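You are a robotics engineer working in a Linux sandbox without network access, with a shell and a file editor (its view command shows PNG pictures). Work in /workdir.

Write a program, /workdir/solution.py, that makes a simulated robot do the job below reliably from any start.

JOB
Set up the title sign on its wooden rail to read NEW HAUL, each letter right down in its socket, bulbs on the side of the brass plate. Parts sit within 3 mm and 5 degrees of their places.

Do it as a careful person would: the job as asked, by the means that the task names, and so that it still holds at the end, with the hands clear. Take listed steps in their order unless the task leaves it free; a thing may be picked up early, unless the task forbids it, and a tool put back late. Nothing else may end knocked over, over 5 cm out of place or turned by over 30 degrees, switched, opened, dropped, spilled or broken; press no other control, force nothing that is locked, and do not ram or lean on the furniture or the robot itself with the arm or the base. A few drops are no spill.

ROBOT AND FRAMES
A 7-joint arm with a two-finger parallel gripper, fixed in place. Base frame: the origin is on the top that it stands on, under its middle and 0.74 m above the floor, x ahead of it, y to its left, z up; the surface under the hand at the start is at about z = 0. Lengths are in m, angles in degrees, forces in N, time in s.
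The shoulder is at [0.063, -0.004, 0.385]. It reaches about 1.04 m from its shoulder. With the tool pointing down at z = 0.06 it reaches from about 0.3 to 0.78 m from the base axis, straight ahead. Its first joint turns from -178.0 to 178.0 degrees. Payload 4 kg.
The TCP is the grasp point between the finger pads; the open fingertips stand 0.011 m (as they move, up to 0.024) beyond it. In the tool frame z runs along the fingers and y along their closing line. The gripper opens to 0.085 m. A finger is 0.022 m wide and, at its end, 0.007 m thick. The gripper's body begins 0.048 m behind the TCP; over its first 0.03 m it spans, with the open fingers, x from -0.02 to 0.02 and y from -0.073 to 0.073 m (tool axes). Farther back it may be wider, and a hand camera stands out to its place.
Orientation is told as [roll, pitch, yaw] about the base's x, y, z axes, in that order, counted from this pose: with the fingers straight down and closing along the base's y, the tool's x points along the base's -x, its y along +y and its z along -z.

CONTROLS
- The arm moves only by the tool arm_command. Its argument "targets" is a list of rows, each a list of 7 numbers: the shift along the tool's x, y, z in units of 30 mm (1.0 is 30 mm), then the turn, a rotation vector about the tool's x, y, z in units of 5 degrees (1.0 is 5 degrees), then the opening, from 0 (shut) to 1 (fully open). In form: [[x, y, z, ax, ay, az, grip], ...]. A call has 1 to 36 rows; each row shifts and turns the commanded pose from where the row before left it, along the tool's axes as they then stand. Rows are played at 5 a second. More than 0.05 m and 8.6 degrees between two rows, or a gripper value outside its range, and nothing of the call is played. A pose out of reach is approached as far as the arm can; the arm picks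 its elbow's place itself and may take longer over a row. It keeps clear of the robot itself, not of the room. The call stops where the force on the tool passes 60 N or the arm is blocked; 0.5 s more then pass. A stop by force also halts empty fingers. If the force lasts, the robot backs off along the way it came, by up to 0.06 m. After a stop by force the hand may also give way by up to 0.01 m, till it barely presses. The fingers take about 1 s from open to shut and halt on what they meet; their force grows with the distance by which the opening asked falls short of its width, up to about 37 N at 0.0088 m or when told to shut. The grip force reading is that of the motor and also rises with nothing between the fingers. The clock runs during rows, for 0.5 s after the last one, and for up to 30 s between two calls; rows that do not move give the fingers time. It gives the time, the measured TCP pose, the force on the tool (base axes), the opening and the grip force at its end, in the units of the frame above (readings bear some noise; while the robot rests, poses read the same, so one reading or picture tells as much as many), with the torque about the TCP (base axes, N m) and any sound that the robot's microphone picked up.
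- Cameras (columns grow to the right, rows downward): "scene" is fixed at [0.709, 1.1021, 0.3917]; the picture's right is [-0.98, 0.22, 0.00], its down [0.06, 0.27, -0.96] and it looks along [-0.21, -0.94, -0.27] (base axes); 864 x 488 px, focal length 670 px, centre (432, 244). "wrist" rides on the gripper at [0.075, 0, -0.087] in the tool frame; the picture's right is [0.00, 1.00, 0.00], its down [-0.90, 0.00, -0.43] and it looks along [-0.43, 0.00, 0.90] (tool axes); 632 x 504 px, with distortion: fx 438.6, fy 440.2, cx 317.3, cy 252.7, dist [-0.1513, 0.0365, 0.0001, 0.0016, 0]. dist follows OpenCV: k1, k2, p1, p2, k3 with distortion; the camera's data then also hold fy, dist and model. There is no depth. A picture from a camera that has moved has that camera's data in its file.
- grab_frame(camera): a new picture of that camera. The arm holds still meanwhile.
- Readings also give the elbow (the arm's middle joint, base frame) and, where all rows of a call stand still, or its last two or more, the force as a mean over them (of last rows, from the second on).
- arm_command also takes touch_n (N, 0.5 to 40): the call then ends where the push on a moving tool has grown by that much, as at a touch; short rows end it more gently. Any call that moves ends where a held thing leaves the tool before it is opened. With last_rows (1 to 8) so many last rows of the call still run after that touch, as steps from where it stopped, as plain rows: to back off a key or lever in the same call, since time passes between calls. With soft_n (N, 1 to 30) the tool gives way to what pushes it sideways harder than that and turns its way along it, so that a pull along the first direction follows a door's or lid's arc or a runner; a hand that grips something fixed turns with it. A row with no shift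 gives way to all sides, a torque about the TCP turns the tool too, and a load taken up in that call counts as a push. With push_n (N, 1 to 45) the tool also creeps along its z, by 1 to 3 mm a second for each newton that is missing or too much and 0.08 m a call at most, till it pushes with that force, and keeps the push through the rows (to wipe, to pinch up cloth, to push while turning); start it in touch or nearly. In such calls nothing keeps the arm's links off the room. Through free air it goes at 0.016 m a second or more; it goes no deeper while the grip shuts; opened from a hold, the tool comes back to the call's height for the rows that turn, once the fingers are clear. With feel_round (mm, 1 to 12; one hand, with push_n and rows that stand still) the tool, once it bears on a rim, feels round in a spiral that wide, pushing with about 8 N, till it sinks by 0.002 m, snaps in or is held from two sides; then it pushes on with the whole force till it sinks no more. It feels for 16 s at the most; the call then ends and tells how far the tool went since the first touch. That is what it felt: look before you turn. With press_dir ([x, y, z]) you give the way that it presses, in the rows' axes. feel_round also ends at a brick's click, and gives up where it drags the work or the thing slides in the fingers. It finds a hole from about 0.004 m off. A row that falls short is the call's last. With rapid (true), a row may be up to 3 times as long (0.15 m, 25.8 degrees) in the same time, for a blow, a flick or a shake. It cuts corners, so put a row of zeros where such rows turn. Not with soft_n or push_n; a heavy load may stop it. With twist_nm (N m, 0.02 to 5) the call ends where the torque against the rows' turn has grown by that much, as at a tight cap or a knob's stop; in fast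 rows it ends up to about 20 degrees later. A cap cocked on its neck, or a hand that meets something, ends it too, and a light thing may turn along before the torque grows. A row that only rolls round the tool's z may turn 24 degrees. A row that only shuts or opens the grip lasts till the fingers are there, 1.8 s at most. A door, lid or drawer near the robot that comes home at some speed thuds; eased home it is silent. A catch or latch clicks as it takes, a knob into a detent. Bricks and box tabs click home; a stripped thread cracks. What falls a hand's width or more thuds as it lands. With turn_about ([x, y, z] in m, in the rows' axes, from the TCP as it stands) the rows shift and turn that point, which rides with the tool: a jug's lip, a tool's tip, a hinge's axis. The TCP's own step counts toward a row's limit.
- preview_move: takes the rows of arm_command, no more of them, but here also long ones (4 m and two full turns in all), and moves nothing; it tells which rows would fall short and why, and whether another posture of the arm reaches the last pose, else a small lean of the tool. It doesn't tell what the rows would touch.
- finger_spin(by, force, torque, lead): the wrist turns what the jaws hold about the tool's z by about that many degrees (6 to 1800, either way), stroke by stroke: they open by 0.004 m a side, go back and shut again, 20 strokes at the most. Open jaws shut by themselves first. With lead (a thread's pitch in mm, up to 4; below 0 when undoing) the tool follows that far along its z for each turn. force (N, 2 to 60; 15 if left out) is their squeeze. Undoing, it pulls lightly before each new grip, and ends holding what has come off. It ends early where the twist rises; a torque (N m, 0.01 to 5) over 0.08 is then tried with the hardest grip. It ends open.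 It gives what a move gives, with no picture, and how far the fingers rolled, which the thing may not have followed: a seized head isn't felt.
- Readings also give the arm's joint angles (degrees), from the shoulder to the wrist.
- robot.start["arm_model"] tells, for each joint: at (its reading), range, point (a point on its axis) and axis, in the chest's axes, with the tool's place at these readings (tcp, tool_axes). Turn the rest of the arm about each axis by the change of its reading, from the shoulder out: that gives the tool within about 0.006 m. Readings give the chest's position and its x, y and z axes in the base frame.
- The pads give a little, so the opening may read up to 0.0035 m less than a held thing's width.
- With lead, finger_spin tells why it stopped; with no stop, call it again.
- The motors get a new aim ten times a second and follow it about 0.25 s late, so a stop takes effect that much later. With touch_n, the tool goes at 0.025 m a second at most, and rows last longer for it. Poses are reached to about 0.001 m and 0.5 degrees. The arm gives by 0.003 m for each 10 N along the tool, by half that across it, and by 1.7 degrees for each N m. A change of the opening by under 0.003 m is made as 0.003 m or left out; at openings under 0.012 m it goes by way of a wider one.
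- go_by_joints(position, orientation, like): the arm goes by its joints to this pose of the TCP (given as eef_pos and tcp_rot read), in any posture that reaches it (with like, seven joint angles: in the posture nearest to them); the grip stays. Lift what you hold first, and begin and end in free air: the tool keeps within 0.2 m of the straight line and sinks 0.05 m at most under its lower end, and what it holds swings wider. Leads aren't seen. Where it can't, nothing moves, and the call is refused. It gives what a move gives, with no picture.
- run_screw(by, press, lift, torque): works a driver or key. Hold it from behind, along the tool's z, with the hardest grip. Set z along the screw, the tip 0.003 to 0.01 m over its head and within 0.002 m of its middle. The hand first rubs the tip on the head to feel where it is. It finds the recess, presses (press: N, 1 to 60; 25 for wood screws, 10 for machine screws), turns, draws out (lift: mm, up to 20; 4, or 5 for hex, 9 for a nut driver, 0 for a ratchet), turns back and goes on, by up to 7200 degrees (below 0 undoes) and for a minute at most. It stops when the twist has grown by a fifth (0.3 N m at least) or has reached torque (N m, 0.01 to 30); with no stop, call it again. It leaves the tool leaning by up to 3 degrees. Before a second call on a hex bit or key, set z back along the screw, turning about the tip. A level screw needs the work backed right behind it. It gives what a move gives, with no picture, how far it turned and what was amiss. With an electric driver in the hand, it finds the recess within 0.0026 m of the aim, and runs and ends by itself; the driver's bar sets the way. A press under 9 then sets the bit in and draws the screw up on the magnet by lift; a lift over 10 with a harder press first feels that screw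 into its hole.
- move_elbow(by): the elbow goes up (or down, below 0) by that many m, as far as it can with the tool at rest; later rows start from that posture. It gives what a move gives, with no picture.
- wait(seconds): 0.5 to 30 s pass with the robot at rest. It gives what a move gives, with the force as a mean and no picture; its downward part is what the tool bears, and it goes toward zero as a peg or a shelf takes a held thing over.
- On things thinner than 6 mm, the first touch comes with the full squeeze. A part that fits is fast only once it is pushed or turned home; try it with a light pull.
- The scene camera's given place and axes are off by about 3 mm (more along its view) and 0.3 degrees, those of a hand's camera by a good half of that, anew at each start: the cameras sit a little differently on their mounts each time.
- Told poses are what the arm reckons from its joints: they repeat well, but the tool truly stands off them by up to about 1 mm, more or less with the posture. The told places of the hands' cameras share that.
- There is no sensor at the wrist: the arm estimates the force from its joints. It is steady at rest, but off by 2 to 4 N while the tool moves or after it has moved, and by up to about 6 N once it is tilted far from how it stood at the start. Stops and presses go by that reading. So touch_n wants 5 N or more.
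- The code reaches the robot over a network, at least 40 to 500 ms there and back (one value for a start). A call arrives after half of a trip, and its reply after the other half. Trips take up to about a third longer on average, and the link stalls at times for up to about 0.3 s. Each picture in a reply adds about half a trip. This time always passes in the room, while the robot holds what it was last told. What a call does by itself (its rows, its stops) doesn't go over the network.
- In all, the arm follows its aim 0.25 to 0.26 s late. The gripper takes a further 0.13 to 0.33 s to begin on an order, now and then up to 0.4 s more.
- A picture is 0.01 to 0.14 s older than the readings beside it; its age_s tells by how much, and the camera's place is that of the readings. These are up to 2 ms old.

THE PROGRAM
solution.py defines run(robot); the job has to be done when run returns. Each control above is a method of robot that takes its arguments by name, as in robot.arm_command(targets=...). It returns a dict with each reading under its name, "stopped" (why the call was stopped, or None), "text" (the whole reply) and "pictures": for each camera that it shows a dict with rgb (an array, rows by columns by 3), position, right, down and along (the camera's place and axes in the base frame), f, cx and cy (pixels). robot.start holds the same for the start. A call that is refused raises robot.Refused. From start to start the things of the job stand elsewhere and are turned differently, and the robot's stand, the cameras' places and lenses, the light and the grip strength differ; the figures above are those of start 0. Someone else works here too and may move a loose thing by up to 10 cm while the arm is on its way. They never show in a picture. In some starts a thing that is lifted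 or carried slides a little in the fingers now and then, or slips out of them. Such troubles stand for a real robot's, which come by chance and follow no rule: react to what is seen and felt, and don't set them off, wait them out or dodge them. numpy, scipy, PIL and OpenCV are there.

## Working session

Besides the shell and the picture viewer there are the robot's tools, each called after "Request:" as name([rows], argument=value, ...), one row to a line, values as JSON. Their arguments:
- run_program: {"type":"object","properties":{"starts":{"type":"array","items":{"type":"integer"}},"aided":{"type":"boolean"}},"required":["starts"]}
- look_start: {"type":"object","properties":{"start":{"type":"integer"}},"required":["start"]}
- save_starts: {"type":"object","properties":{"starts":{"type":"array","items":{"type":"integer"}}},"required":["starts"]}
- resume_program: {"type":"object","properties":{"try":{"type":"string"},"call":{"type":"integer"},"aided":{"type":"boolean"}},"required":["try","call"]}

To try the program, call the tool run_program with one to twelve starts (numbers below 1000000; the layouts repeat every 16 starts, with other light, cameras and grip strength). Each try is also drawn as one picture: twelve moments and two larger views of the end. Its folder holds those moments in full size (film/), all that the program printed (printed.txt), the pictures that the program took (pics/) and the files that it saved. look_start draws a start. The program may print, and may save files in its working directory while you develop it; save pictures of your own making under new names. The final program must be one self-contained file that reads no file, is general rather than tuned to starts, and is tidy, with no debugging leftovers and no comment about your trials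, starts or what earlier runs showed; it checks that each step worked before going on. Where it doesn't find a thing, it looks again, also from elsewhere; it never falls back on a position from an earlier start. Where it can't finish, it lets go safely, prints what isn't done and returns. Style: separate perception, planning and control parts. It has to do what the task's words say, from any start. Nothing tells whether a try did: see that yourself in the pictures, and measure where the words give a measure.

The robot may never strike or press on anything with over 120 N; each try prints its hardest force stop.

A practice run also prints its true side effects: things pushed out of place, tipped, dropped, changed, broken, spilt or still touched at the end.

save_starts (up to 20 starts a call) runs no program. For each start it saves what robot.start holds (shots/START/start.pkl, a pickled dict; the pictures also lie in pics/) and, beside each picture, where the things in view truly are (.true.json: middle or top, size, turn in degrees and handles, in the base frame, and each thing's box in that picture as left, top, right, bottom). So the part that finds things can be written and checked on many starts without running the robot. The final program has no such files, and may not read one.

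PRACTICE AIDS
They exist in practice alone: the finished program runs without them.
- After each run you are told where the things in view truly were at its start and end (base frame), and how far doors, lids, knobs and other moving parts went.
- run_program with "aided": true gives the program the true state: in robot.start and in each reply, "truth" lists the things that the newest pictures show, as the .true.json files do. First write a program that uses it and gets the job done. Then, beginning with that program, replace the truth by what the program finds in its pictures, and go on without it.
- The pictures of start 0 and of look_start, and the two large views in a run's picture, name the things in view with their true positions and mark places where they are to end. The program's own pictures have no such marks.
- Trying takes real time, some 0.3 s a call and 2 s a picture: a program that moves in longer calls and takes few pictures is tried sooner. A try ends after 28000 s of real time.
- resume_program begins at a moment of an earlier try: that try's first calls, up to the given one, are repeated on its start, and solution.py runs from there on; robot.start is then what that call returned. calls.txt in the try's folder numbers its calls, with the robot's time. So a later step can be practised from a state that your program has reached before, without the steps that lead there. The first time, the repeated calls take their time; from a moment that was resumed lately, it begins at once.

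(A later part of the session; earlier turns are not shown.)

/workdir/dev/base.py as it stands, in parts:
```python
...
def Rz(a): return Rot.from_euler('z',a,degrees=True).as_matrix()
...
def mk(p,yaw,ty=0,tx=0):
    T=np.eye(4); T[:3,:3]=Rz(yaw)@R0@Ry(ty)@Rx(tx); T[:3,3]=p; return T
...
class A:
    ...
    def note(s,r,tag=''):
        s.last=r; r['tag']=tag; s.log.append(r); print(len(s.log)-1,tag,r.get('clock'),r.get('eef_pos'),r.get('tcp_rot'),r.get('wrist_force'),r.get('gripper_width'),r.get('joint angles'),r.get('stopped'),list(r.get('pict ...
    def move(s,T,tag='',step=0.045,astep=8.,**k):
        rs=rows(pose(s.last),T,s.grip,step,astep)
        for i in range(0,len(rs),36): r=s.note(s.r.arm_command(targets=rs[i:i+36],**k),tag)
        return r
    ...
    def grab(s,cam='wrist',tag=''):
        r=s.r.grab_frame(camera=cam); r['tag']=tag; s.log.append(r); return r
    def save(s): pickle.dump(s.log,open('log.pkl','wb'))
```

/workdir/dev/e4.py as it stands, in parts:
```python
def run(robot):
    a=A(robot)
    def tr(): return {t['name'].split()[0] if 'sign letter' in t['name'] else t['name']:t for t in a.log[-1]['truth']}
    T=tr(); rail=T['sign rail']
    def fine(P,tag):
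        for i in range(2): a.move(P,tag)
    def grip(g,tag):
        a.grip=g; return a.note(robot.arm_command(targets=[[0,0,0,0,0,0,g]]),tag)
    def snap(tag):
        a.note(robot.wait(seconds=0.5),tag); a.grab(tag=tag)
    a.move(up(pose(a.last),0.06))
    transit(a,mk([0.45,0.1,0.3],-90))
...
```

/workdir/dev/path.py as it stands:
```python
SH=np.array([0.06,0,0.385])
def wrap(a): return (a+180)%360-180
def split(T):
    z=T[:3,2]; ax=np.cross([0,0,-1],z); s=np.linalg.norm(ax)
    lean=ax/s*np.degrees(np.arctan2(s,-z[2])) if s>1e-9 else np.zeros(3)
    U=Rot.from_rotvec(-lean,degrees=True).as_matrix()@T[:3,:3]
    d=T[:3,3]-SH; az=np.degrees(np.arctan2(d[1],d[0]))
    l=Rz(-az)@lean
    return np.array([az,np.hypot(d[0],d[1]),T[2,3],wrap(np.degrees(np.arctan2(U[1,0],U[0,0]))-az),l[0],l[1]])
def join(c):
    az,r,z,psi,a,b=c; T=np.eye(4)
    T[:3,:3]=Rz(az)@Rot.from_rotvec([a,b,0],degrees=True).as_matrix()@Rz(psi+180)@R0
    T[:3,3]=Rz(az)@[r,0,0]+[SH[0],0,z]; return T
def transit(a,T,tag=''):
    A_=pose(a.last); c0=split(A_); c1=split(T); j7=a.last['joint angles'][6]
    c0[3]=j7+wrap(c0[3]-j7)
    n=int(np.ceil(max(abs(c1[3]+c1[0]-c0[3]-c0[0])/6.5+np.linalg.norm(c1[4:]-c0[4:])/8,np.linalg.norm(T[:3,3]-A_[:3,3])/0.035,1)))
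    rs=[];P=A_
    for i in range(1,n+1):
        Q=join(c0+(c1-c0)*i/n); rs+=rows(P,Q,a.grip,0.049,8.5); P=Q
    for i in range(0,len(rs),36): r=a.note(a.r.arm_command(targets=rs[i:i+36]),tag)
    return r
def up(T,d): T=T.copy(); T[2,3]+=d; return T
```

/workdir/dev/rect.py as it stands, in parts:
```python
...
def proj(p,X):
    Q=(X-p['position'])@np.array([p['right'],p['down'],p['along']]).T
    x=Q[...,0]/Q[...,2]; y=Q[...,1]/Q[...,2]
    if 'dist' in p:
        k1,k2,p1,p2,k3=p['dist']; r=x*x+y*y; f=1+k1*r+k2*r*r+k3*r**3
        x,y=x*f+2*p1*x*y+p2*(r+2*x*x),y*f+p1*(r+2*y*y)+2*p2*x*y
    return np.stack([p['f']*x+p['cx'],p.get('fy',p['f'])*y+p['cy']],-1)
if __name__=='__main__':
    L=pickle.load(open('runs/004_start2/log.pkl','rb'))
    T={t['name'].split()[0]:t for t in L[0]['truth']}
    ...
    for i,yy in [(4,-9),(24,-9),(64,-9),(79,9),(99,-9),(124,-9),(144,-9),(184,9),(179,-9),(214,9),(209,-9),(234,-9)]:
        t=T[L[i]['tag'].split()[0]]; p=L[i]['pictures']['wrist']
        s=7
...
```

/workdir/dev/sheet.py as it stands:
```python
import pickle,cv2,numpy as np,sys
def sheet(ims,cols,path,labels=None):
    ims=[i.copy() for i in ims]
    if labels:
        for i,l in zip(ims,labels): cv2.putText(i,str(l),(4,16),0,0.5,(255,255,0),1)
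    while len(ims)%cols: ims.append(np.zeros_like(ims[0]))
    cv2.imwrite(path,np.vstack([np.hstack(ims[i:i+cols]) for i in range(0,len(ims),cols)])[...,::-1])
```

```bash
cd /workdir; mkdir -p src; cat > src/a_geometry.py <<'EOF'
"""Sets up the title sign: NEW HAUL on the wooden rail, bulbs towards the brass plate.

Parts of this file: geometry and part models, perception, planning, control, the job.
Poses are 4 x 4 matrices in the base frame, lengths are in m and angles in degrees.
"""
import itertools
from dataclasses import dataclass, field

import cv2
import numpy as np
from scipy import ndimage
from scipy.spatial import cKDTree
from scipy.spatial.transform import Rotation

MM = 0.001


# ======================================================================================
# Geometry
# ======================================================================================

def shift(x=0.0, y=0.0, z=0.0):
    pose = np.eye(4)
    pose[:3, 3] = x, y, z
    return pose


def turn(x=0.0, y=0.0, z=0.0):
    """The pose of a turn by the rotation vector (x, y, z)."""
    pose = np.eye(4)
    pose[:3, :3] = cv2.Rodrigues(np.radians(np.array([x, y, z], float)))[0]
    return pose


def inverse(pose):
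    result = np.eye(4)
    result[:3, :3] = pose[:3, :3].T
    result[:3, 3] = -pose[:3, :3].T @ pose[:3, 3]
    return result


def carry(pose, points):
    return np.asarray(points) @ pose[:3, :3].T + pose[:3, 3]


def nudge(pose, step):
    """The pose shifted by step[:3] and turned by step[3:], along its own axes."""
    return pose @ shift(*step[:3]) @ turn(*step[3:])


def offset(pose, other):
    """The step that nudges pose onto other."""
    relative = inverse(pose) @ other
    return np.r_[relative[:3, 3], Rotation.from_matrix(relative[:3, :3]).as_rotvec(degrees=True)]


def apart(pose, other):
    """Distance and angle between two poses."""
    step = offset(pose, other)
    return np.linalg.norm(step[:3]), np.linalg.norm(step[3:])


def heading(vector):
    return np.degrees(np.arctan2(vector[1], vector[0]))


def wrap(angle):
    return (angle + 180.0) % 360.0 - 180.0


def unit(vectors):
    return vectors / np.maximum(np.linalg.norm(vectors, axis=-1, keepdims=True), 1e-12)


class Solid:
    """A convex prism: a polygon in the x-z plane, drawn out from y0 to y1."""

    def __init__(self, polygon, y0, y1):
        polygon = np.asarray(polygon, float)
        self.corners = np.array([(x, y, z) for y in (y0, y1) for x, z in polygon])
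        normals, levels = [(0, -1, 0), (0, 1, 0)], [-y0, y1]
        for a, b in zip(polygon, np.roll(polygon, -1, 0)):
            if np.linalg.norm(b - a) > 1e-7:
                normal = unit(np.array([b[1] - a[1], a[0] - b[0]]))
                normal *= np.sign(normal @ (a - polygon.mean(0)))
                normals.append((normal[0], 0, normal[1]))
                levels.append(normal @ a)
        self.normals, self.levels = np.array(normals, float), np.array(levels)

    def crossed(self, eye, points):
        """How far each sight line from eye to a point runs inside the solid."""
        lines = points - eye
        rate = lines @ self.normals.T
        rate[np.abs(rate) < 1e-12] = 1e-12
        at = (self.levels - self.normals @ eye) / rate
        enter = np.where(rate < 0, at, 0.0).max(1).clip(0, None)
        leave = np.where(rate > 0, at, 1.0).min(1).clip(None, 1)
        return (leave - enter).clip(0, None) * np.linalg.norm(lines, axis=1)

    def distance(self, points):
        """A lower bound of each point's distance from the solid, below 0 inside."""
        return (points @ self.normals.T - self.levels).max(-1)


def box(x0, x1, y0, y1, z0, z1):
    return Solid([(x0, z0), (x1, z0), (x1, z1), (x0, z1)], y0, y1)


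def ring(points):
    return list(zip(points, points[1:] + points[:1]))


def rectangle(x0, x1, y0, y1, z):
    return ring([(x0, y0, z), (x1, y0, z), (x1, y1, z), (x0, y1, z)])


def prism_edges(polygon, y0, y1):
    return (ring([(x, y0, z) for x, z in polygon]) + ring([(x, y1, z) for x, z in polygon])
            + [((x, y0, z), (x, y1, z)) for x, z in polygon])


def trapezoids(loops):
    """Cuts an outline with holes into level trapezoids."""
    sides = [(a, b) for loop in loops for a, b in ring(loop) if a[1] != b[1]]
    levels = sorted({z for loop in loops for _, z in loop})
    for low, high in zip(levels, levels[1:]):
        cuts = sorted(([a[0] + (b[0] - a[0]) * (z - a[1]) / (b[1] - a[1]) for z in (low, high)]
                       for a, b in sides if min(a[1], b[1]) <= low and max(a[1], b[1]) >= high), key=sum)
        for left, right in zip(cuts[::2], cuts[1::2]):
            yield [(left[0], low), (right[0], low), (right[1], high), (left[1], high)]

EOF
cat > dev/ba.py <<'EOF'
import sys,pickle; sys.path.insert(0,'dev'); sys.path.insert(0,'src')
from a_geometry import *
from sheet import sheet
from scipy.optimize import least_squares
def mir(h): return h+[(-x,z) for x,z in h[::-1] if x!=0]
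OUT={'red':[[(-22,16),(-11,16),(-11,51),(10,16),(22,16),(22,72),(11,72),(11,37),(-10,72),(-22,72)]],
'orange':[[(-21,16),(21,16),(21,26.5),(-10,26.5),(-10,39),(15,39),(15,49.5),(-10,49.5),(-10,61.5),(21,61.5),(21,72),(-21,72)]],
'yellow':[mir([(0,40),(6,16),(16,16),(23,72),(13,72),(9,36),(4,58)])],
'green':[mir([(11,38.5),(11,16),(22,16),(22,72),(11,72),(11,49.5)])],
'teal':[mir([(8,27),(11,16),(22,16),(6.5,72)]),mir([(5,37),(0,57)])],
'blue':[mir([(13,16),(22,25),(22,72),(11,72),(11,27)])],
'purple':[[(-21,16),(21,16),(21,26.5),(-10,26.5),(-10,72),(-21,72)]]}
class V:
    def __init__(s,p,gamma=1):
        h,w=p['rgb'].shape[:2]; K=np.array([[p['f'],0,p['cx']-.5],[0,p['fy'],p['cy']-.5],[0,0,1]])
        s.f=p['f']; s.c=np.array([w/2+40,h/2+30]); N=np.array([[s.f,0,s.c[0]],[0,s.f,s.c[1]],[0,0,1]])
        m=cv2.initUndistortRectifyMap(K,np.array(p['dist']),None,N,(w+80,h+60),cv2.CV_32FC1)
        s.im=cv2.remap((p['rgb'].astype(np.float32)/255)**gamma*255,*m,cv2.INTER_CUBIC)
        s.T=np.eye(4); s.T[:3,:3]=Rotation.from_matrix(np.array([p['right'],p['down'],p['along']]).T).as_matrix(); s.T[:3,3]=p['position']
    def proj(s,X,T): Q=carry(inverse(T),X); return s.f*Q[:,:2]/Q[:,2:]+s.c
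def search(im,uv,t,R):
    n=np.c_[-t[:,1],t[:,0]]; d=np.arange(-R-2,R+2.01,0.5); a=np.arange(-2,3)
    P=uv[:,None,None]+n[:,None,None]*d[None,:,None,None]+t[:,None,None]*a[None,None,:,None]
    P=P.reshape(len(uv),-1,2).astype(np.float32)
    v=cv2.remap(im,P[...,0],P[...,1],cv2.INTER_LINEAR).reshape(len(uv),len(d),5,3).mean(2)
    g=np.linalg.norm(ndimage.gaussian_filter1d(v,1.4,axis=1,order=1),axis=2)*2
    pk=(g[:,1:-1]>g[:,:-2])&(g[:,1:-1]>=g[:,2:]); sc=pk*g[:,1:-1]*np.exp(-.5*(d[1:-1]/R*1.3)**2)*(abs(d[1:-1])<=R)
    k=sc.argmax(1)+1; i=np.arange(len(uv)); l,c,r=g[i,k-1],g[i,k],g[i,k+1]
    off=d[k]+0.5*0.5*(l-r)/np.minimum(l-2*c+r,-1e-6)
    return uv+n*off[:,None],n,np.where(sc.max(1)>0,c,0)
def letter(loops,g):
    th,fw,fd,fh=g
    loops=[[(x*MM,z*MM) for x,z in l] for l in loops]
    E=sum((prism_edges(l,-th/2*MM,th/2*MM) for l in loops),[])+prism_edges([(-fw/2*MM,0),(fw/2*MM,0),(fw/2*MM,fh*MM),(-fw/2*MM,fh*MM)],-fd/2*MM,fd/2*MM)
    return np.array(E)
def lsolids(loops,g):
    th,fw,fd,fh=g
    return [Solid(np.array(t)*MM,-th/2*MM,th/2*MM) for t in trapezoids(loops)]+[box(-fw/2*MM,fw/2*MM,-fd/2*MM,fd/2*MM,0,fh*MM)]
def rail(q):
    L,W,H,sl,sw,d,cl,cw,ch=q[:9]*MM; E=prism_edges([(-L/2,0),(L/2,0),(L/2,H),(-L/2,H)],-W/2,W/2)
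    for x in q[9:16]*MM:
        E+=rectangle(x-sl/2,x+sl/2,-sw/2,sw/2,H)+rectangle(x-sl/2,x+sl/2,-sw/2,sw/2,H-d)+rectangle(x-cl/2,x+cl/2,-cw/2,cw/2,H-d+ch)
    return np.array(E)
def rsolids(q):
    L,W,H,sl,sw,d=q[:6]*MM; xs=np.r_[-L/2,np.c_[q[9:16]*MM-sl/2,q[9:16]*MM+sl/2].ravel(),L/2]
    return [box(-L/2,L/2,-W/2,W/2,0,H-d),box(-L/2,L/2,-W/2,-sw/2,H-d,H),box(-L/2,L/2,sw/2,W/2,H-d,H)]+[box(a,b,-sw/2,sw/2,H-d,H) for a,b in xs.reshape(-1,2)]
def samples(E,S,P,v,T,R):
    a=v.proj(carry(P,E[:,0]),T); b=v.proj(carry(P,E[:,1]),T); ln=np.linalg.norm(b-a,axis=1)
    e=[];s=[]
    for i,l in enumerate(ln):
        if l<7: continue
        n=min(60,max(1,int((l-4)/4))); e+=[i]*n; s+=list((3+(np.arange(n)+.5)/n*(l-6))/l)
    e=np.array(e); s=np.array(s); X=E[e,0]+(E[e,1]-E[e,0])*s[:,None]
    eye=carry(inverse(P),T[:3,3]); ok=sum(o.crossed(eye,X) for o in S)<0.2*MM
    uv=v.proj(carry(P,X),T); t=unit(b-a)[e]
    ok&=(uv[:,0]>45)&(uv[:,0]<660)&(uv[:,1]>35)&(uv[:,1]<520)&~((uv[:,1]>325)&(abs(uv[:,0]-356)>125))
    e,s,uv,t=e[ok],s[ok],uv[ok],t[ok]
    pr=cKDTree(uv).query_pairs(5,output_type='ndarray'); i,j=pr.T
    dn=abs(((uv[i]-uv[j])*np.c_[-t[i,1],t[i,0]]).sum(1)); bad=(dn<3.5)&(dn>0.05)&(abs((t[i]*t[j]).sum(1))>.9)
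    ok=np.ones(len(e),bool); ok[i[bad]]=False; ok[j[bad]]=False
    m,n,g=search(v.im,uv,t,R); ok&=g>THR
    return e[ok],s[ok],m[ok],n[ok],np.minimum(g[ok]/(3*THR),1)
GAMMA=float(sys.argv[1]); THR=2.0 if GAMMA==1 else 1.0
views=[]
for run in ['004_start2','005_start2']:
    L=pickle.load(open(f'runs/{run}/log.pkl','rb'))
    views+=[(r['tag'].split()[0],V(r['pictures']['wrist'],GAMMA)) for r in L[1:] if r.get('pictures') and r['tag'].split()[0] not in('pink','grey')]
tr={t['name'].split()[0].replace('sign','rail'):t for t in L[0]['truth'] if 'leaflet' not in t['name']}
names=list(OUT)+['rail']
P0={n:shift(*tr[n]['centre'][:2])@turn(z=tr[n]['yaw']) for n in names}
par={'cal':np.zeros(6),'g':np.array([18,48,24,16.]),'rail':np.array([430,70,30,49.2,25.2,12,24,8.5,0.4,-177,-123,-69,15,69,123,177.])}
sig={'cal':np.array([3,3,3,.3,.3,.3]),'g':np.ones(4)*2,'rail':np.ones(16)*2}
for n in names: par['p'+n]=np.zeros(3); sig['p'+n]=np.array([2,2,1.])
for n in OUT: par['o'+n]=np.concatenate(OUT[n]).ravel().astype(float); sig['o'+n]=np.ones(len(par['o'+n]))*2
for i in range(len(views)): par[i]=np.zeros(6); sig[i]=np.array([.4,.4,.4,.05,.05,.05])
keys=list(par); ix={}; k=0
for a in keys: ix[a]=np.arange(k,k+len(par[a])); k+=len(par[a])
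x0=np.concatenate([par[a] for a in keys]); sg=np.concatenate([sig[a] for a in keys]); x=x0.copy()
U=np.array([MM]*3+[1]*3)
def loops(n,x):
    p=x[ix['o'+n]].reshape(-1,2); o=[];k=0
    for l in OUT[n]: o.append([tuple(q) for q in p[k:k+len(l)]]); k+=len(l)
    return o
def state(i,x):
    n,v=views[i]; T=nudge(v.T,(x[ix['cal']]+x[ix[i]])*U); p=x[ix['p'+n]]
    P=P0[n]@shift(p[0]*MM,p[1]*MM)@turn(z=p[2])
    return (rail(x[ix['rail']]) if n=='rail' else letter(loops(n,x),x[ix['g']])),P,T
for R in (7,5,4,3,2.5,2,2,2):
    H=np.diag(1/sg**2); b=(x0-x)/sg**2; rr=[]
    for i,(n,v) in enumerate(views):
        E,P,T=state(i,x); S=rsolids(x[ix['rail']]) if n=='rail' else lsolids(loops(n,np.round(x,1)),x[ix['g']])
        e,s,m,nn,w=samples(E,S,P,v,T,R)
        def res(x):
            E,P,T=state(i,x); return ((v.proj(carry(P,E[e,0]+(E[e,1]-E[e,0])*s[:,None]),T)-m)*nn).sum(1)
        r=res(x); cols=np.r_[ix['cal'],ix[i],ix['p'+n]]
        if R<5: cols=np.r_[cols,ix['rail'] if n=='rail' else np.r_[ix['g'],ix['o'+n]]]
        J=np.array([(res(x+1e-3*(np.arange(len(x))==c))-r)/1e-3 for c in cols]).T
        w=w/(1+(r/(R/4))**2)/0.6**2
        H[np.ix_(cols,cols)]+=J.T@(J*w[:,None]); b[cols]-=J.T@(w*r); rr.append(r)
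    x+=np.linalg.solve(H,b); rr=np.concatenate(rr); print(R,len(rr),np.median(abs(rr)))
np.set_printoptions(precision=2,suppress=True,linewidth=200)
for a in ['cal','g','rail']+['p'+n for n in names]: print(a,x[ix[a]])
for n in OUT: print(n,[[(round(float(a),1),round(float(b),1)) for a,b in l] for l in loops(n,x)])
print('view sd',np.std([x[ix[i]] for i in range(len(views))],0))
pickle.dump((x,ix,P0),open(f'dev/ba{GAMMA}.pkl','wb'))
EOF
time python3 dev/ba.py 1; time python3 dev/ba.py 2.2
```

```text
7 20981 2.0774793773889764
5 20798 0.6522096395492547
4 20710 0.44247493892907086
3 20285 0.25453165173531644
2.5 20481 0.2314468622207838
2 20451 0.22233791649342047
2 20423 0.2161142826080395
2 20433 0.21150638163090466
cal [ 0.45  0.49  1.44  0.12 -0.11 -0.16]
g [17.61 47.7  23.79 14.12]
rail [ 430.25   70.01   27.23   49.09   25.07   11.26   24.32    8.33   -0.12 -177.19 -123.19  -69.12   15.01   69.13  123.12  177.11]
pred [ 0.06 -0.56  0.18]
porange [ 0.75  0.5  -0.15]
pyellow [-0.2   0.39  0.38]
pgreen [0.27 0.51 0.04]
pteal [-0.7   0.16 -0.02]
pblue [ 0.49  0.36 -0.33]
ppurple [ 0.55 -0.22  0.04]
prail [0.43 0.35 0.17]
red [[(-21.6, 14.3), (-11.2, 14.7), (-11.1, 51.0), (10.5, 14.8), (21.7, 14.1), (21.7, 69.8), (11.1, 69.8), (10.7, 34.4), (-11.0, 69.8), (-21.8, 70.0)]]
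orange [[(-21.8, 14.3), (20.9, 14.4), (20.7, 24.9), (-10.8, 25.9), (-11.2, 36.7), (14.8, 36.9), (14.6, 47.7), (-10.7, 48.2), (-11.2, 59.2), (20.7, 59.5), (20.7, 69.8), (-21.7, 69.9)]]
yellow [[(0.0, 38.7), (5.8, 14.7), (15.8, 14.2), (22.7, 69.8), (13.0, 69.9), (9.1, 37.7), (4.5, 55.7), (-4.4, 55.9), (-9.0, 37.4), (-13.1, 69.7), (-22.7, 69.9), (-15.8, 14.0), (-5.8, 14.6)]]
green [[(11.1, 36.5), (11.0, 14.7), (21.6, 13.9), (21.8, 69.8), (11.2, 69.7), (11.5, 47.2), (-11.4, 47.3), (-11.1, 69.7), (-21.7, 69.9), (-21.6, 14.0), (-11.1, 15.0), (-10.9, 36.6)]]
teal [[(7.5, 26.2), (11.2, 14.9), (21.7, 14.2), (6.9, 69.7), (-6.9, 69.8), (-21.6, 14.8), (-11.2, 14.3), (-7.6, 26.3)], [(4.7, 36.4), (-0.1, 56.6), (-4.9, 36.8)]]
blue [[(12.6, 14.5), (21.7, 22.6), (21.7, 69.9), (11.1, 69.8), (11.4, 24.7), (-11.4, 24.7), (-11.2, 69.9), (-21.7, 69.9), (-21.7, 22.6), (-12.9, 14.6)]]
purple [[(-21.7, 14.1), (19.9, 14.6), (19.7, 25.0), (-11.2, 24.7), (-11.2, 69.9), (-21.8, 70.0)]]
view sd [0.14 0.27 0.29 0.03 0.02 0.02]
7 19658 2.0094627700746
5 19014 0.6035336926579515
4 18708 0.39138872176406037
3 18505 0.22421191632747342
2.5 18485 0.2033170014619692
2 18434 0.1970789209008265
2 18476 0.19315460324286446
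2 18456 0.19206351786854464
cal [ 0.41  0.57  1.39  0.12 -0.1  -0.18]
g [17.69 47.97 24.05 14.43]
rail [ 430.27   70.06   27.42   49.43   25.35   11.8    24.08    8.09    0.35 -177.11 -123.14  -69.11   15.01   69.13  123.11  177.08]
pred [ 0.06 -0.68  0.17]
porange [ 0.73  0.54 -0.09]
pyellow [-0.17  0.32  0.38]
pgreen [0.26 0.49 0.08]
pteal [-0.7   0.12 -0.09]
pblue [ 0.54  0.31 -0.3 ]
ppurple [ 0.53 -0.24  0.07]
prail [0.43 0.32 0.19]
red [[(-21.8, 15.7), (-11.3, 14.3), (-11.3, 51.3), (10.8, 15.3), (21.8, 14.8), (21.8, 70.2), (11.1, 70.0), (10.9, 34.5), (-10.9, 70.0), (-21.8, 70.1)]]
orange [[(-21.9, 14.9), (20.9, 15.0), (20.7, 25.1), (-11.0, 25.5), (-11.3, 37.2), (14.8, 37.2), (14.8, 47.8), (-10.9, 48.2), (-11.3, 59.7), (20.8, 59.6), (20.7, 70.0), (-21.8, 70.1)]]
yellow [[(0.0, 39.0), (6.3, 14.9), (15.9, 14.9), (22.8, 69.9), (13.1, 70.1), (9.2, 37.9), (4.4, 55.9), (-4.2, 56.1), (-8.8, 37.3), (-13.1, 69.9), (-22.7, 70.2), (-15.8, 14.8), (-6.1, 14.9)]]
green [[(11.2, 36.9), (11.2, 16.5), (21.7, 14.5), (21.8, 70.0), (11.1, 69.9), (11.3, 47.5), (-11.2, 47.4), (-11.1, 69.9), (-21.8, 70.0), (-21.8, 14.8), (-11.2, 15.1), (-11.2, 37.0)]]
teal [[(7.8, 26.7), (10.9, 16.6), (21.7, 14.8), (6.9, 70.0), (-7.0, 70.1), (-21.4, 16.1), (-11.2, 15.0), (-7.8, 26.8)], [(5.1, 36.3), (-0.2, 56.3), (-5.3, 36.5)]]
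blue [[(12.7, 15.1), (21.8, 23.6), (21.7, 70.2), (11.1, 70.1), (11.1, 25.1), (-11.2, 24.9), (-11.2, 70.1), (-21.9, 70.0), (-21.8, 23.5), (-13.0, 15.2)]]
purple [[(-21.8, 14.7), (20.1, 15.5), (19.7, 25.3), (-11.1, 24.9), (-11.2, 70.1), (-21.8, 70.1)]]
view sd [0.12 0.24 0.28 0.02 0.01 0.02]
real	0m10.850s
user	0m12.775s
sys	0m0.916s

real	0m8.922s
user	0m10.046s
sys	0m0.496s
```

```bash
cd /workdir; sed -i "s/par\['p'+n\]=np.zeros(3); sig\['p'+n\]=np.array(\[2,2,1.\])/par['p'+n]=np.array([0,0,0,-2.]); sig['p'+n]=np.array([2,2,1.,3])/; s/shift(p\[0\]\*MM,p\[1\]\*MM)/shift(p[0]*MM,p[1]*MM,p[3]*MM)/" dev/ba.py; python3 dev/ba.py 1 | tail -20;  python3 dev/ba.py 2.2 | tail -20
```

```text
2 20440 0.2112301290035133
cal [ 0.41  1.78 -0.97  0.12 -0.1  -0.17]
g [17.71 47.97 23.92 14.2 ]
rail [ 429.93   69.97   27.17   49.05   25.05   11.25   24.3     8.32   -0.12 -177.06 -123.1   -69.07   15.01   69.09  123.04  176.98]
pred [ 0.05 -0.68  0.19  1.78]
porange [ 0.75  0.45 -0.12  1.8 ]
pyellow [-0.2   0.36  0.4   1.8 ]
pgreen [0.27 0.47 0.07 1.82]
pteal [-0.74  0.07  0.02  1.55]
pblue [ 0.5   0.28 -0.3   1.55]
ppurple [ 0.53 -0.2   0.07  1.7 ]
prail [0.48 0.17 0.19 2.94]
red [[(-21.7, 14.3), (-11.2, 14.8), (-11.1, 51.2), (10.5, 14.9), (21.9, 14.1), (21.8, 70.2), (11.2, 70.1), (10.9, 34.4), (-11.0, 70.1), (-21.9, 70.3)]]
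orange [[(-21.9, 14.3), (21.0, 14.4), (20.8, 24.9), (-10.9, 25.7), (-11.2, 36.9), (14.8, 37.1), (14.7, 47.8), (-10.7, 48.4), (-11.3, 59.5), (20.8, 59.8), (20.8, 70.2), (-21.8, 70.2)]]
yellow [[(0.0, 38.9), (5.9, 14.7), (15.9, 14.3), (22.9, 70.2), (13.1, 70.2), (9.1, 38.1), (4.6, 56.0), (-4.5, 56.2), (-8.9, 37.2), (-13.2, 70.0), (-22.8, 70.3), (-15.9, 14.1), (-5.8, 14.7)]]
green [[(11.1, 36.6), (11.1, 14.7), (21.7, 14.0), (21.9, 70.2), (11.3, 70.1), (11.6, 47.4), (-11.5, 47.4), (-11.2, 70.0), (-21.8, 70.2), (-21.8, 14.1), (-11.2, 15.0), (-11.0, 36.7)]]
teal [[(7.6, 26.3), (11.3, 15.0), (21.7, 14.2), (6.9, 70.1), (-7.0, 70.2), (-21.7, 14.9), (-11.3, 14.3), (-7.7, 26.5)], [(4.7, 36.9), (-0.1, 56.8), (-5.4, 35.8)]]
blue [[(12.6, 14.6), (21.8, 22.7), (21.8, 70.3), (11.2, 70.2), (11.5, 24.9), (-11.5, 24.8), (-11.2, 70.3), (-21.9, 70.3), (-21.8, 22.8), (-13.0, 14.7)]]
purple [[(-21.8, 14.2), (20.0, 14.7), (19.9, 25.1), (-11.3, 24.8), (-11.3, 70.2), (-21.9, 70.3)]]
view sd [0.13 0.16 0.23 0.03 0.02 0.02]
2 18459 0.1914996951818379
cal [ 0.38  1.61 -0.57  0.13 -0.09 -0.19]
g [17.77 48.19 24.17 14.49]
rail [ 430.01   70.03   27.37   49.4    25.34   11.79   24.07    8.08    0.35 -177.01 -123.07  -69.07   15.     69.09  123.04  176.98]
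pred [ 0.05 -0.76  0.18  1.42]
porange [ 0.73  0.51 -0.07  1.41]
pyellow [-0.18  0.29  0.4   1.38]
pgreen [0.25 0.44 0.09 1.76]
pteal [-0.77  0.06 -0.07  1.04]
pblue [ 0.54  0.24 -0.27  1.35]
ppurple [ 0.53 -0.22  0.08  1.4 ]
prail [0.48 0.18 0.21 2.39]
red [[(-21.9, 15.8), (-11.4, 14.4), (-11.3, 51.4), (10.8, 15.4), (21.9, 14.8), (21.9, 70.5), (11.2, 70.3), (10.8, 34.8), (-11.0, 70.3), (-21.9, 70.4)]]
orange [[(-22.0, 14.9), (20.9, 15.0), (20.8, 25.2), (-11.1, 25.5), (-11.4, 37.3), (14.9, 37.3), (14.9, 48.0), (-11.0, 48.4), (-11.4, 59.9), (20.9, 59.8), (20.8, 70.3), (-21.9, 70.4)]]
yellow [[(0.0, 39.2), (6.3, 14.9), (16.0, 15.0), (22.9, 70.2), (13.2, 70.5), (9.3, 38.2), (4.4, 56.2), (-4.3, 56.4), (-8.9, 37.6), (-13.2, 70.2), (-22.8, 70.5), (-15.9, 14.9), (-6.1, 15.0)]]
green [[(11.2, 37.0), (11.3, 16.2), (21.8, 14.5), (21.9, 70.2), (11.2, 70.1), (11.3, 47.6), (-11.3, 47.4), (-11.2, 70.1), (-21.8, 70.2), (-21.9, 14.7), (-11.2, 15.1), (-11.2, 37.1)]]
teal [[(7.8, 26.8), (11.0, 16.6), (21.8, 14.9), (7.0, 70.4), (-7.0, 70.5), (-21.5, 16.2), (-11.3, 15.1), (-7.9, 27.0)], [(5.2, 36.5), (-0.2, 56.6), (-5.4, 36.6)]]
blue [[(12.8, 15.1), (21.9, 23.7), (21.8, 70.5), (11.2, 70.4), (11.2, 25.2), (-11.3, 25.0), (-11.2, 70.5), (-22.0, 70.3), (-21.9, 23.6), (-13.0, 15.2)]]
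purple [[(-21.9, 14.8), (20.2, 15.5), (19.8, 25.4), (-11.2, 25.0), (-11.2, 70.4), (-22.0, 70.3)]]
view sd [0.12 0.14 0.24 0.02 0.01 0.02]
```

Request:
save_starts(starts=[16,17,18,19,20,21,22,23,24,25,26,27,28,29,30,31,32,33,34,35])

```text
shots/16: start.pkl, pics/000_scene.true.json, pics/000_wrist.true.json
shots/17: start.pkl, pics/000_scene.true.json, pics/000_wrist.true.json
shots/18: start.pkl, pics/000_scene.true.json, pics/000_wrist.true.json
shots/19: start.pkl, pics/000_scene.true.json, pics/000_wrist.true.json
shots/20: start.pkl, pics/000_scene.true.json, pics/000_wrist.true.json
shots/21: start.pkl, pics/000_scene.true.json, pics/000_wrist.true.json
shots/22: start.pkl, pics/000_scene.true.json, pics/000_wrist.true.json
shots/23: start.pkl, pics/000_scene.true.json, pics/000_wrist.true.json
shots/24: start.pkl, pics/000_scene.true.json, pics/000_wrist.true.json
shots/25: start.pkl, pics/000_scene.true.json, pics/000_wrist.true.json
shots/26: start.pkl, pics/000_scene.true.json, pics/000_wrist.true.json
shots/27: start.pkl, pics/000_scene.true.json, pics/000_wrist.true.json
shots/28: start.pkl, pics/000_scene.true.json, pics/000_wrist.true.json
shots/29: start.pkl, pics/000_scene.true.json, pics/000_wrist.true.json
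shots/30: start.pkl, pics/000_scene.true.json, pics/000_wrist.true.json
shots/31: start.pkl, pics/000_scene.true.json, pics/000_wrist.true.json
shots/32: start.pkl, pics/000_scene.true.json, pics/000_wrist.true.json
shots/33: start.pkl, pics/000_scene.true.json, pics/000_wrist.true.json
shots/34: start.pkl, pics/000_scene.true.json, pics/000_wrist.true.json
shots/35: start.pkl, pics/000_scene.true.json, pics/000_wrist.true.json
```

```bash
cd /workdir; cat > src/b_models.py <<'EOF'

# ======================================================================================
# Part models. A part's x runs the way one reads, its y to the back, its z up.
# ======================================================================================

def mirrored(half):
    return half + [(-x, z) for x, z in reversed(half) if x]


def paired(half):
    return half + [(-x, z) for x, z in half if x]


class Letter:
    """A coloured letter with bulbs on its front, on a black foot. Figures come in mm."""
    HEIGHT, THICKNESS = 72 * MM, 18 * MM
    FOOT_LENGTH, FOOT_WIDTH, FOOT_HEIGHT = 48 * MM, 24 * MM, 16 * MM
    BULB_RADIUS = 2.8 * MM
    MIDDLE = np.array([0, 0, 36 * MM])

    def __init__(self, name, colour, socket, outline, bulbs, grips):
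        self.name, self.colour, self.socket = name, colour, socket * MM
        loops = [[(x * MM, z * MM) for x, z in loop] for loop in outline]
        half = self.THICKNESS / 2
        x, y = self.FOOT_LENGTH / 2, self.FOOT_WIDTH / 2
        foot = [(-x, 2 * MM), (x, 2 * MM), (x, self.FOOT_HEIGHT), (-x, self.FOOT_HEIGHT)]
        self.foot = Solid(foot, -y, y)
        self.strokes = [Solid(piece, -half, half) for piece in trapezoids(loops)]
        self.solids = [self.foot] + self.strokes
        self.hull = [box(-x, x, -y, y, 0, self.FOOT_HEIGHT), box(-x, x, -y, half, 0, self.HEIGHT)]
        self.edges = np.array(sum((prism_edges(loop, -half, half) for loop in loops), prism_edges(foot, -y, y)))
        self.bulbs = np.array([(x * MM, -half - MM, z * MM) for x, z in bulbs])
        self.grips = [(x * MM, z * MM) for x, z in grips]
        self.corners = np.unique(self.edges.reshape(-1, 3), axis=0)
        self.seat = shift(self.socket, 0, Rail.HEIGHT - Rail.SOCKET_DEPTH)


class Rail:
    LENGTH, WIDTH, HEIGHT = 430 * MM, 70 * MM, 30 * MM
    SOCKET_LENGTH, SOCKET_WIDTH, SOCKET_DEPTH = 49.2 * MM, 25.2 * MM, 12 * MM
    MIDDLE = np.array([0, 0, 15 * MM])
    name = "rail"

    def __init__(self, sockets):
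        x, y, top, floor = self.LENGTH / 2, self.WIDTH / 2, self.HEIGHT, self.HEIGHT - self.SOCKET_DEPTH
        dx, dy = self.SOCKET_LENGTH / 2, self.SOCKET_WIDTH / 2
        edges = prism_edges([(-x, 3 * MM), (x, 3 * MM), (x, top), (-x, top)], -y, y)
        for at in sockets:
            edges += rectangle(at - dx, at + dx, -dy, dy, top) + rectangle(at - dx, at + dx, -dy, dy, floor)
            edges += rectangle(at - 12 * MM, at + 12 * MM, -4 * MM, 4 * MM, floor + 0.3 * MM)
        self.edges = np.array(edges)
        walls = np.array([-x] + [at + side for at in sockets for side in (-dx, dx)] + [x]).reshape(-1, 2)
        self.solids = [box(-x, x, -y, y, 3 * MM, floor), box(-x, x, -y, -dy, floor, top),
                       box(-x, x, dy, y, floor, top)] + [box(a, b, -dy, dy, floor, top) for a, b in walls]
        self.hull = [box(-x, x, -y, y, 0, top)]
        self.contacts = np.array([(at, 0, floor) for at in sockets])


COLUMN = [(16.5, z) for z in (21.5, 36.3, 51, 65.7)]
LEFT_COLUMN = [(-x, z) for x, z in COLUMN]
WORD = [
    Letter("N", "red", -177,
           [[(-22, 16), (-11, 16), (-11, 53), (11, 16), (22, 16), (22, 72), (11, 72), (11, 36), (-11, 72), (-22, 72)]],
           paired(COLUMN) + [(-5, 51.3), (5, 35.5)], [(0, 55), (-8, 57), (9, 57)]),
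    Letter("E", "orange", -123,
           [[(-22, 16), (21, 16), (21, 27), (-11, 27), (-11, 38.5), (15, 38.5), (15, 49.5), (-11, 49.5),
             (-11, 61.3), (21, 61.3), (21, 72), (-22, 72)]],
           LEFT_COLUMN + [(-1, 66), (14, 66), (3, 44), (-1, 21.5), (14, 21.5)], [(0, 57), (-9, 57), (7, 57)]),
    Letter("W", "yellow", -69, [mirrored([(0, 40.8), (6, 16), (16, 16), (23, 72), (13, 72), (9, 39.5), (4.5, 58)])],
           paired([(17, 66), (14.6, 45), (11, 23), (0, 51)]), [(0, 55), (-9, 57), (9, 57)]),
    Letter("H", "green", 15, [mirrored([(11, 38.5), (11, 16), (22, 16), (22, 72), (11, 72), (11, 49.5)])],
           paired(COLUMN + [(0, 44)]), [(-6, 55), (6, 55), (-11, 57), (11, 57)]),
    Letter("A", "teal", 69, [mirrored([(7.8, 28.3), (11.2, 16), (22, 16), (7, 72)]), mirrored([(5.2, 38.2), (0, 58.4)])],
           paired([(0, 65.5), (6, 53.5), (10, 38), (0, 32.5), (15, 21.5)]), [(0, 55), (-6, 55), (6, 55)]),
    Letter("U", "blue", 123, [mirrored([(13, 16), (22, 25), (22, 72), (11, 72), (11, 27)])],
           paired([(16.5, 65.5), (16.5, 49.5), (16.5, 33.5), (7, 21)]), [(-12, 55), (12, 55)]),
    Letter("L", "purple", 177, [[(-22, 16), (20, 16), (20, 27), (-11, 27), (-11, 72), (-22, 72)]],
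           LEFT_COLUMN + [(-1, 21.5), (14, 21.5)], [(-12, 55), (-16, 57)]),
]
RAIL = Rail([letter.socket for letter in WORD])

EOF
cat > dev/col.py <<'EOF'
import sys,pickle,json,glob; sys.path.insert(0,'dev')
exec(open('src/a_geometry.py').read()+open('src/b_models.py').read())
from rect import proj
rows={}
for i in range(36):
    s=pickle.load(open(f'shots/{i}/start.pkl','rb'))
    for c in ('wrist','scene'):
        p=s['pictures'][c]; T={t['name']:t for t in json.load(open(f'shots/{i}/pics/000_{c}.true.json'))['things']}
        im=cv2.GaussianBlur(p['rgb'].astype(np.float32),(0,0),0.8)+2
        ch=np.dstack([np.log(im[...,0]/im[...,1]),np.log(im[...,2]/im[...,1])])
        # table: mode
        m=(ch[...,0]-ch[...,1]>0.3)&(ch[...,0]-ch[...,1]<0.9)&(im[...,1]>70)
        tab=np.median(ch[m],0); tv=np.median(im[m][:,1])
        rows.setdefault(('table',c),[]).append(np.r_[tab,tv])
        rows.setdefault(('tablepx',c),[]).append(np.c_[ch[m]-tab,im[m].max(1)/tv][::200])
        for name,t in T.items():
            col=name.split()[0]; l=[l for l in WORD if l.colour==col]
            if col=='pink': l=[WORD[3]]
            if name=='sign rail': sol=RAIL.hull
            elif l: sol=l[0].strokes
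            else: continue
            P=shift(*t['centre'][:2])@turn(z=t['yaw']); k=np.zeros(im.shape[:2],np.uint8)
            for o in sol: cv2.fillConvexPoly(k,cv2.convexHull(np.round(proj(p,carry(P,o.corners))).astype(np.int32)),1)
            k=cv2.erode(k,np.ones((7,7) if c=='wrist' else (5,5)))>0
            if c=='wrist': k[300:]=0
            if k.sum()>10: rows.setdefault((col,c),[]).append(np.c_[ch[k]-tab,im[k].max(1)/tv][::5 if col!='sign' else 50])
np.set_printoptions(precision=2,suppress=True,linewidth=200)
for c in ('wrist','scene'): print(c,np.percentile(rows['table',c],[0,10,50,90,100],axis=0).T)
cols={'red':(255,0,0),'orange':(255,140,0),'yellow':(255,255,0),'green':(0,255,0),'teal':(0,255,255),'blue':(60,60,255),'purple':(170,0,255),'pink':(255,150,200),'sign':(120,70,30),'tablepx':(255,255,255)}
out=[]
for c in ('wrist','scene'):
    im=np.zeros((900,900,3),np.uint8)
    for g in np.arange(-2.5,2.6,.5):
        k=int(450+g*180); cv2.line(im,(k,0),(k,900),(50,50,50)); cv2.line(im,(0,k),(900,k),(50,50,50)); cv2.putText(im,str(g),(k,12),0,.4,(255,255,255)); cv2.putText(im,str(-g),(0,k),0,.4,(255,255,255))
    for n,co in cols.items():
        X=np.concatenate(rows[n,c]); print(c,n,np.percentile(X,[10,50,90],axis=0).T.ravel())
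        u=(450+X[:,0]*180).astype(int).clip(0,899); v=(450-X[:,1]*180).astype(int).clip(0,899); im[v,u]=co
    out.append(im)
cv2.imwrite('v/a.png',np.hstack(out)[...,::-1])
EOF
python3 dev/col.py
```

```text
wrist [[  0.09   0.12   0.14   0.17   0.2 ]
 [ -0.32  -0.3   -0.28  -0.26  -0.25]
 [ 94.46 100.11 116.39 143.43 163.06]]
scene [[  0.1    0.12   0.15   0.17   0.23]
 [ -0.35  -0.32  -0.3   -0.28  -0.26]
 [104.17 108.01 118.17 126.1  129.9 ]]
wrist red [ 0.59  0.99  1.24 -0.12 -0.02  0.15  0.56  0.8   1.18]
wrist orange [ 0.27  0.4   0.55 -0.73 -0.31 -0.08  0.66  1.36  1.91]
wrist yellow [ 0.05  0.11  0.16 -2.1  -1.15 -0.7   0.62  0.95  1.59]
wrist green [-0.93 -0.72 -0.4  -0.5  -0.36 -0.15  0.49  0.71  1.01]
wrist teal [-1.29 -1.21 -0.85  0.16  0.2   0.22  0.61  0.77  0.96]
wrist blue [-0.68 -0.42 -0.21  0.52  0.74  0.9   0.52  0.72  1.26]
wrist purple [0.18 0.28 0.41 0.64 0.87 1.04 0.43 0.83 1.29]
wrist pink [0.25 0.47 0.62 0.21 0.4  0.51 0.71 1.   1.57]
wrist sign [-0.04  0.1   0.22 -0.19  0.07  0.2   0.33  0.52  0.91]
wrist tablepx [-0.02 -0.    0.02 -0.03 -0.    0.03  0.92  1.16  1.35]
scene red [ 0.26  1.    1.2  -0.13 -0.03  0.11  0.61  0.83  1.14]
scene orange [ 0.25  0.51  0.59 -0.88 -0.66 -0.13  0.59  0.99  1.55]
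scene yellow [-0.    0.1   0.14 -1.66 -1.16 -0.1   0.6   0.82  1.16]
scene green [-0.86 -0.63 -0.17 -0.55 -0.38  0.01  0.38  0.54  0.92]
scene teal [-1.36 -1.07 -0.24  0.09  0.18  0.22  0.42  0.6   0.89]
scene blue [-0.66 -0.43 -0.11  0.31  0.74  0.91  0.46  0.64  1.12]
scene purple [0.02 0.33 0.42 0.28 0.87 1.03 0.42 0.63 1.06]
scene pink [0.11 0.46 0.56 0.17 0.37 0.49 0.62 0.94 1.28]
scene sign [ 0.07  0.17  0.44 -0.35 -0.03  0.12  0.24  0.44  0.65]
scene tablepx [-0.02 -0.    0.01 -0.03 -0.    0.03  0.87  1.16  1.39]
```

View /workdir/v/a.png

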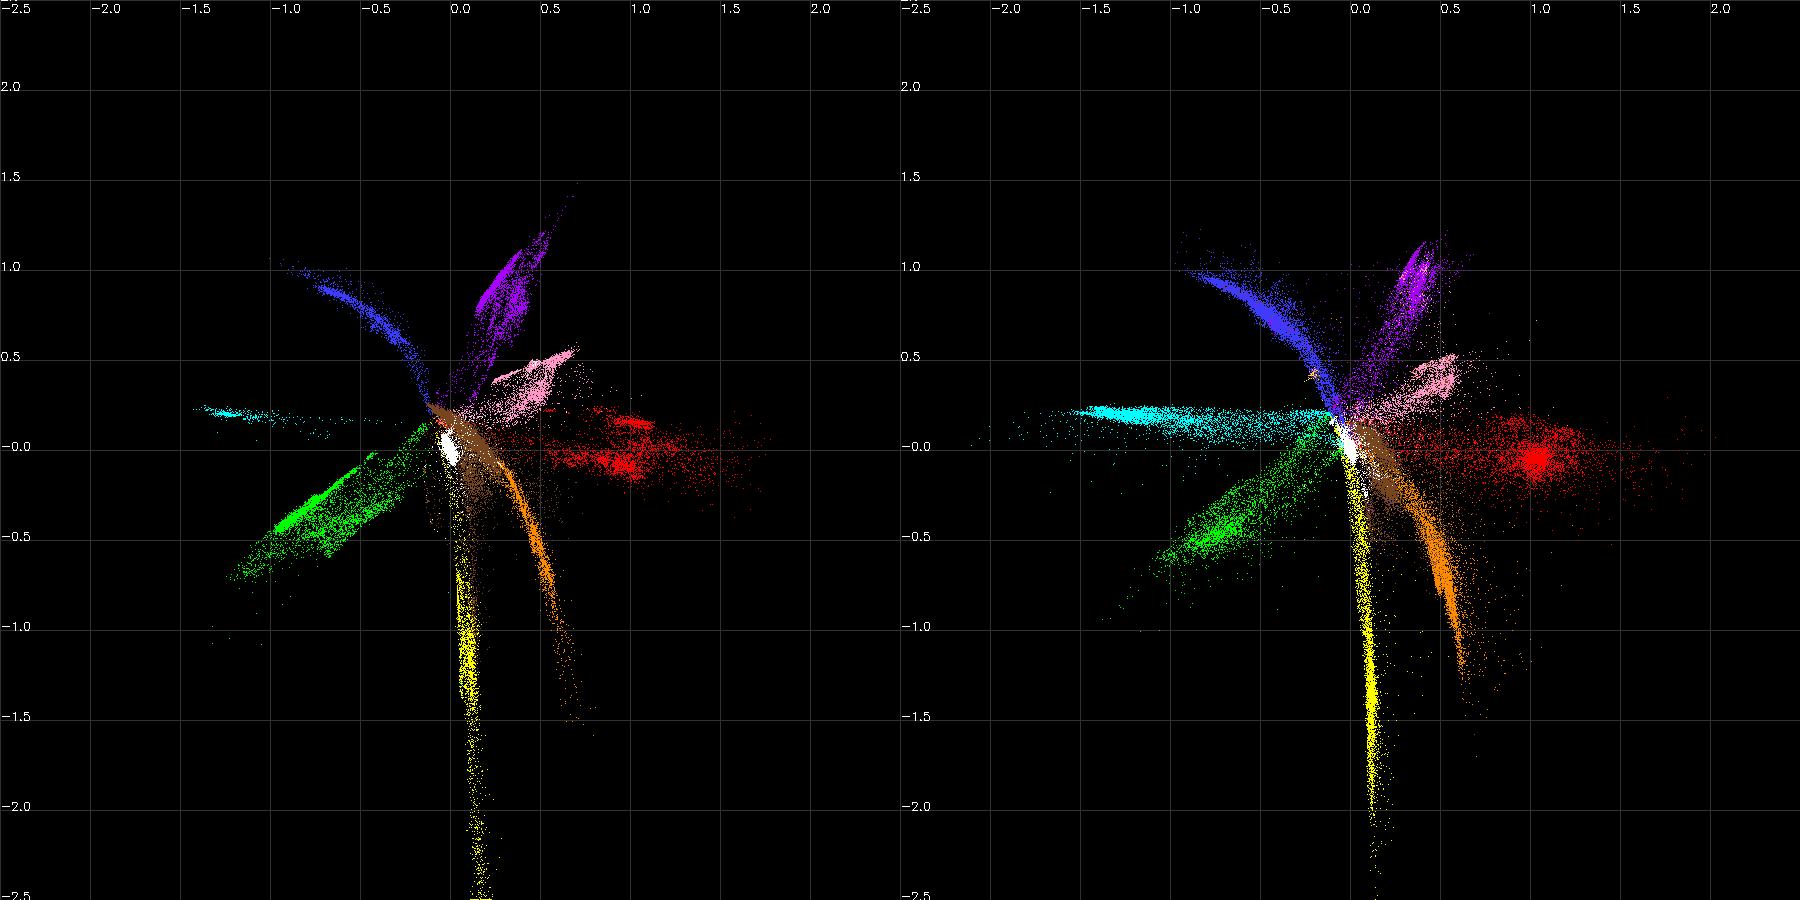

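```bash
cd /workdir; cat > dev/e6.py <<'EOF'
CAM=np.array([0.075,0,-0.087])
def run(robot):
    a=A(robot)
    T=[t for t in robot.start['truth'] if 'sign letter' in t['name'] and t['name'].split()[0] not in('pink','grey')]
    c=np.mean([t['centre'] for t in T],0); az=np.degrees(np.arctan2(c[1],c[0]-0.06))
    P=pose(a.last); P[2,3]=0.39; a.move(P)
    s=np.sign(a.last['joint angles'][6])
    for b in (125*s,0,-125*s):
        V=mk([0,0,0],az+b+180,ty=-10)
        cam=np.array([c[0],c[1],0.47])+Rz(az+b)@[0.15,0,0]
        V[:3,3]=cam-V[:3,:3]@CAM
        while np.linalg.norm(V[:3,3]-0.31*V[:3,2]-SH)>0.71: V[:3,3]-=Rz(az)@[0.01,0,0]
        transit(a,V); a.note(robot.wait(seconds=0.5)); a.grab(tag='survey')
    a.save()
EOF
cat dev/base.py dev/path.py dev/e6.py | sed 's/; print(len(s.log)/; 0 and print(len(s.log)/' > solution.py
```

```text
(no output)
```

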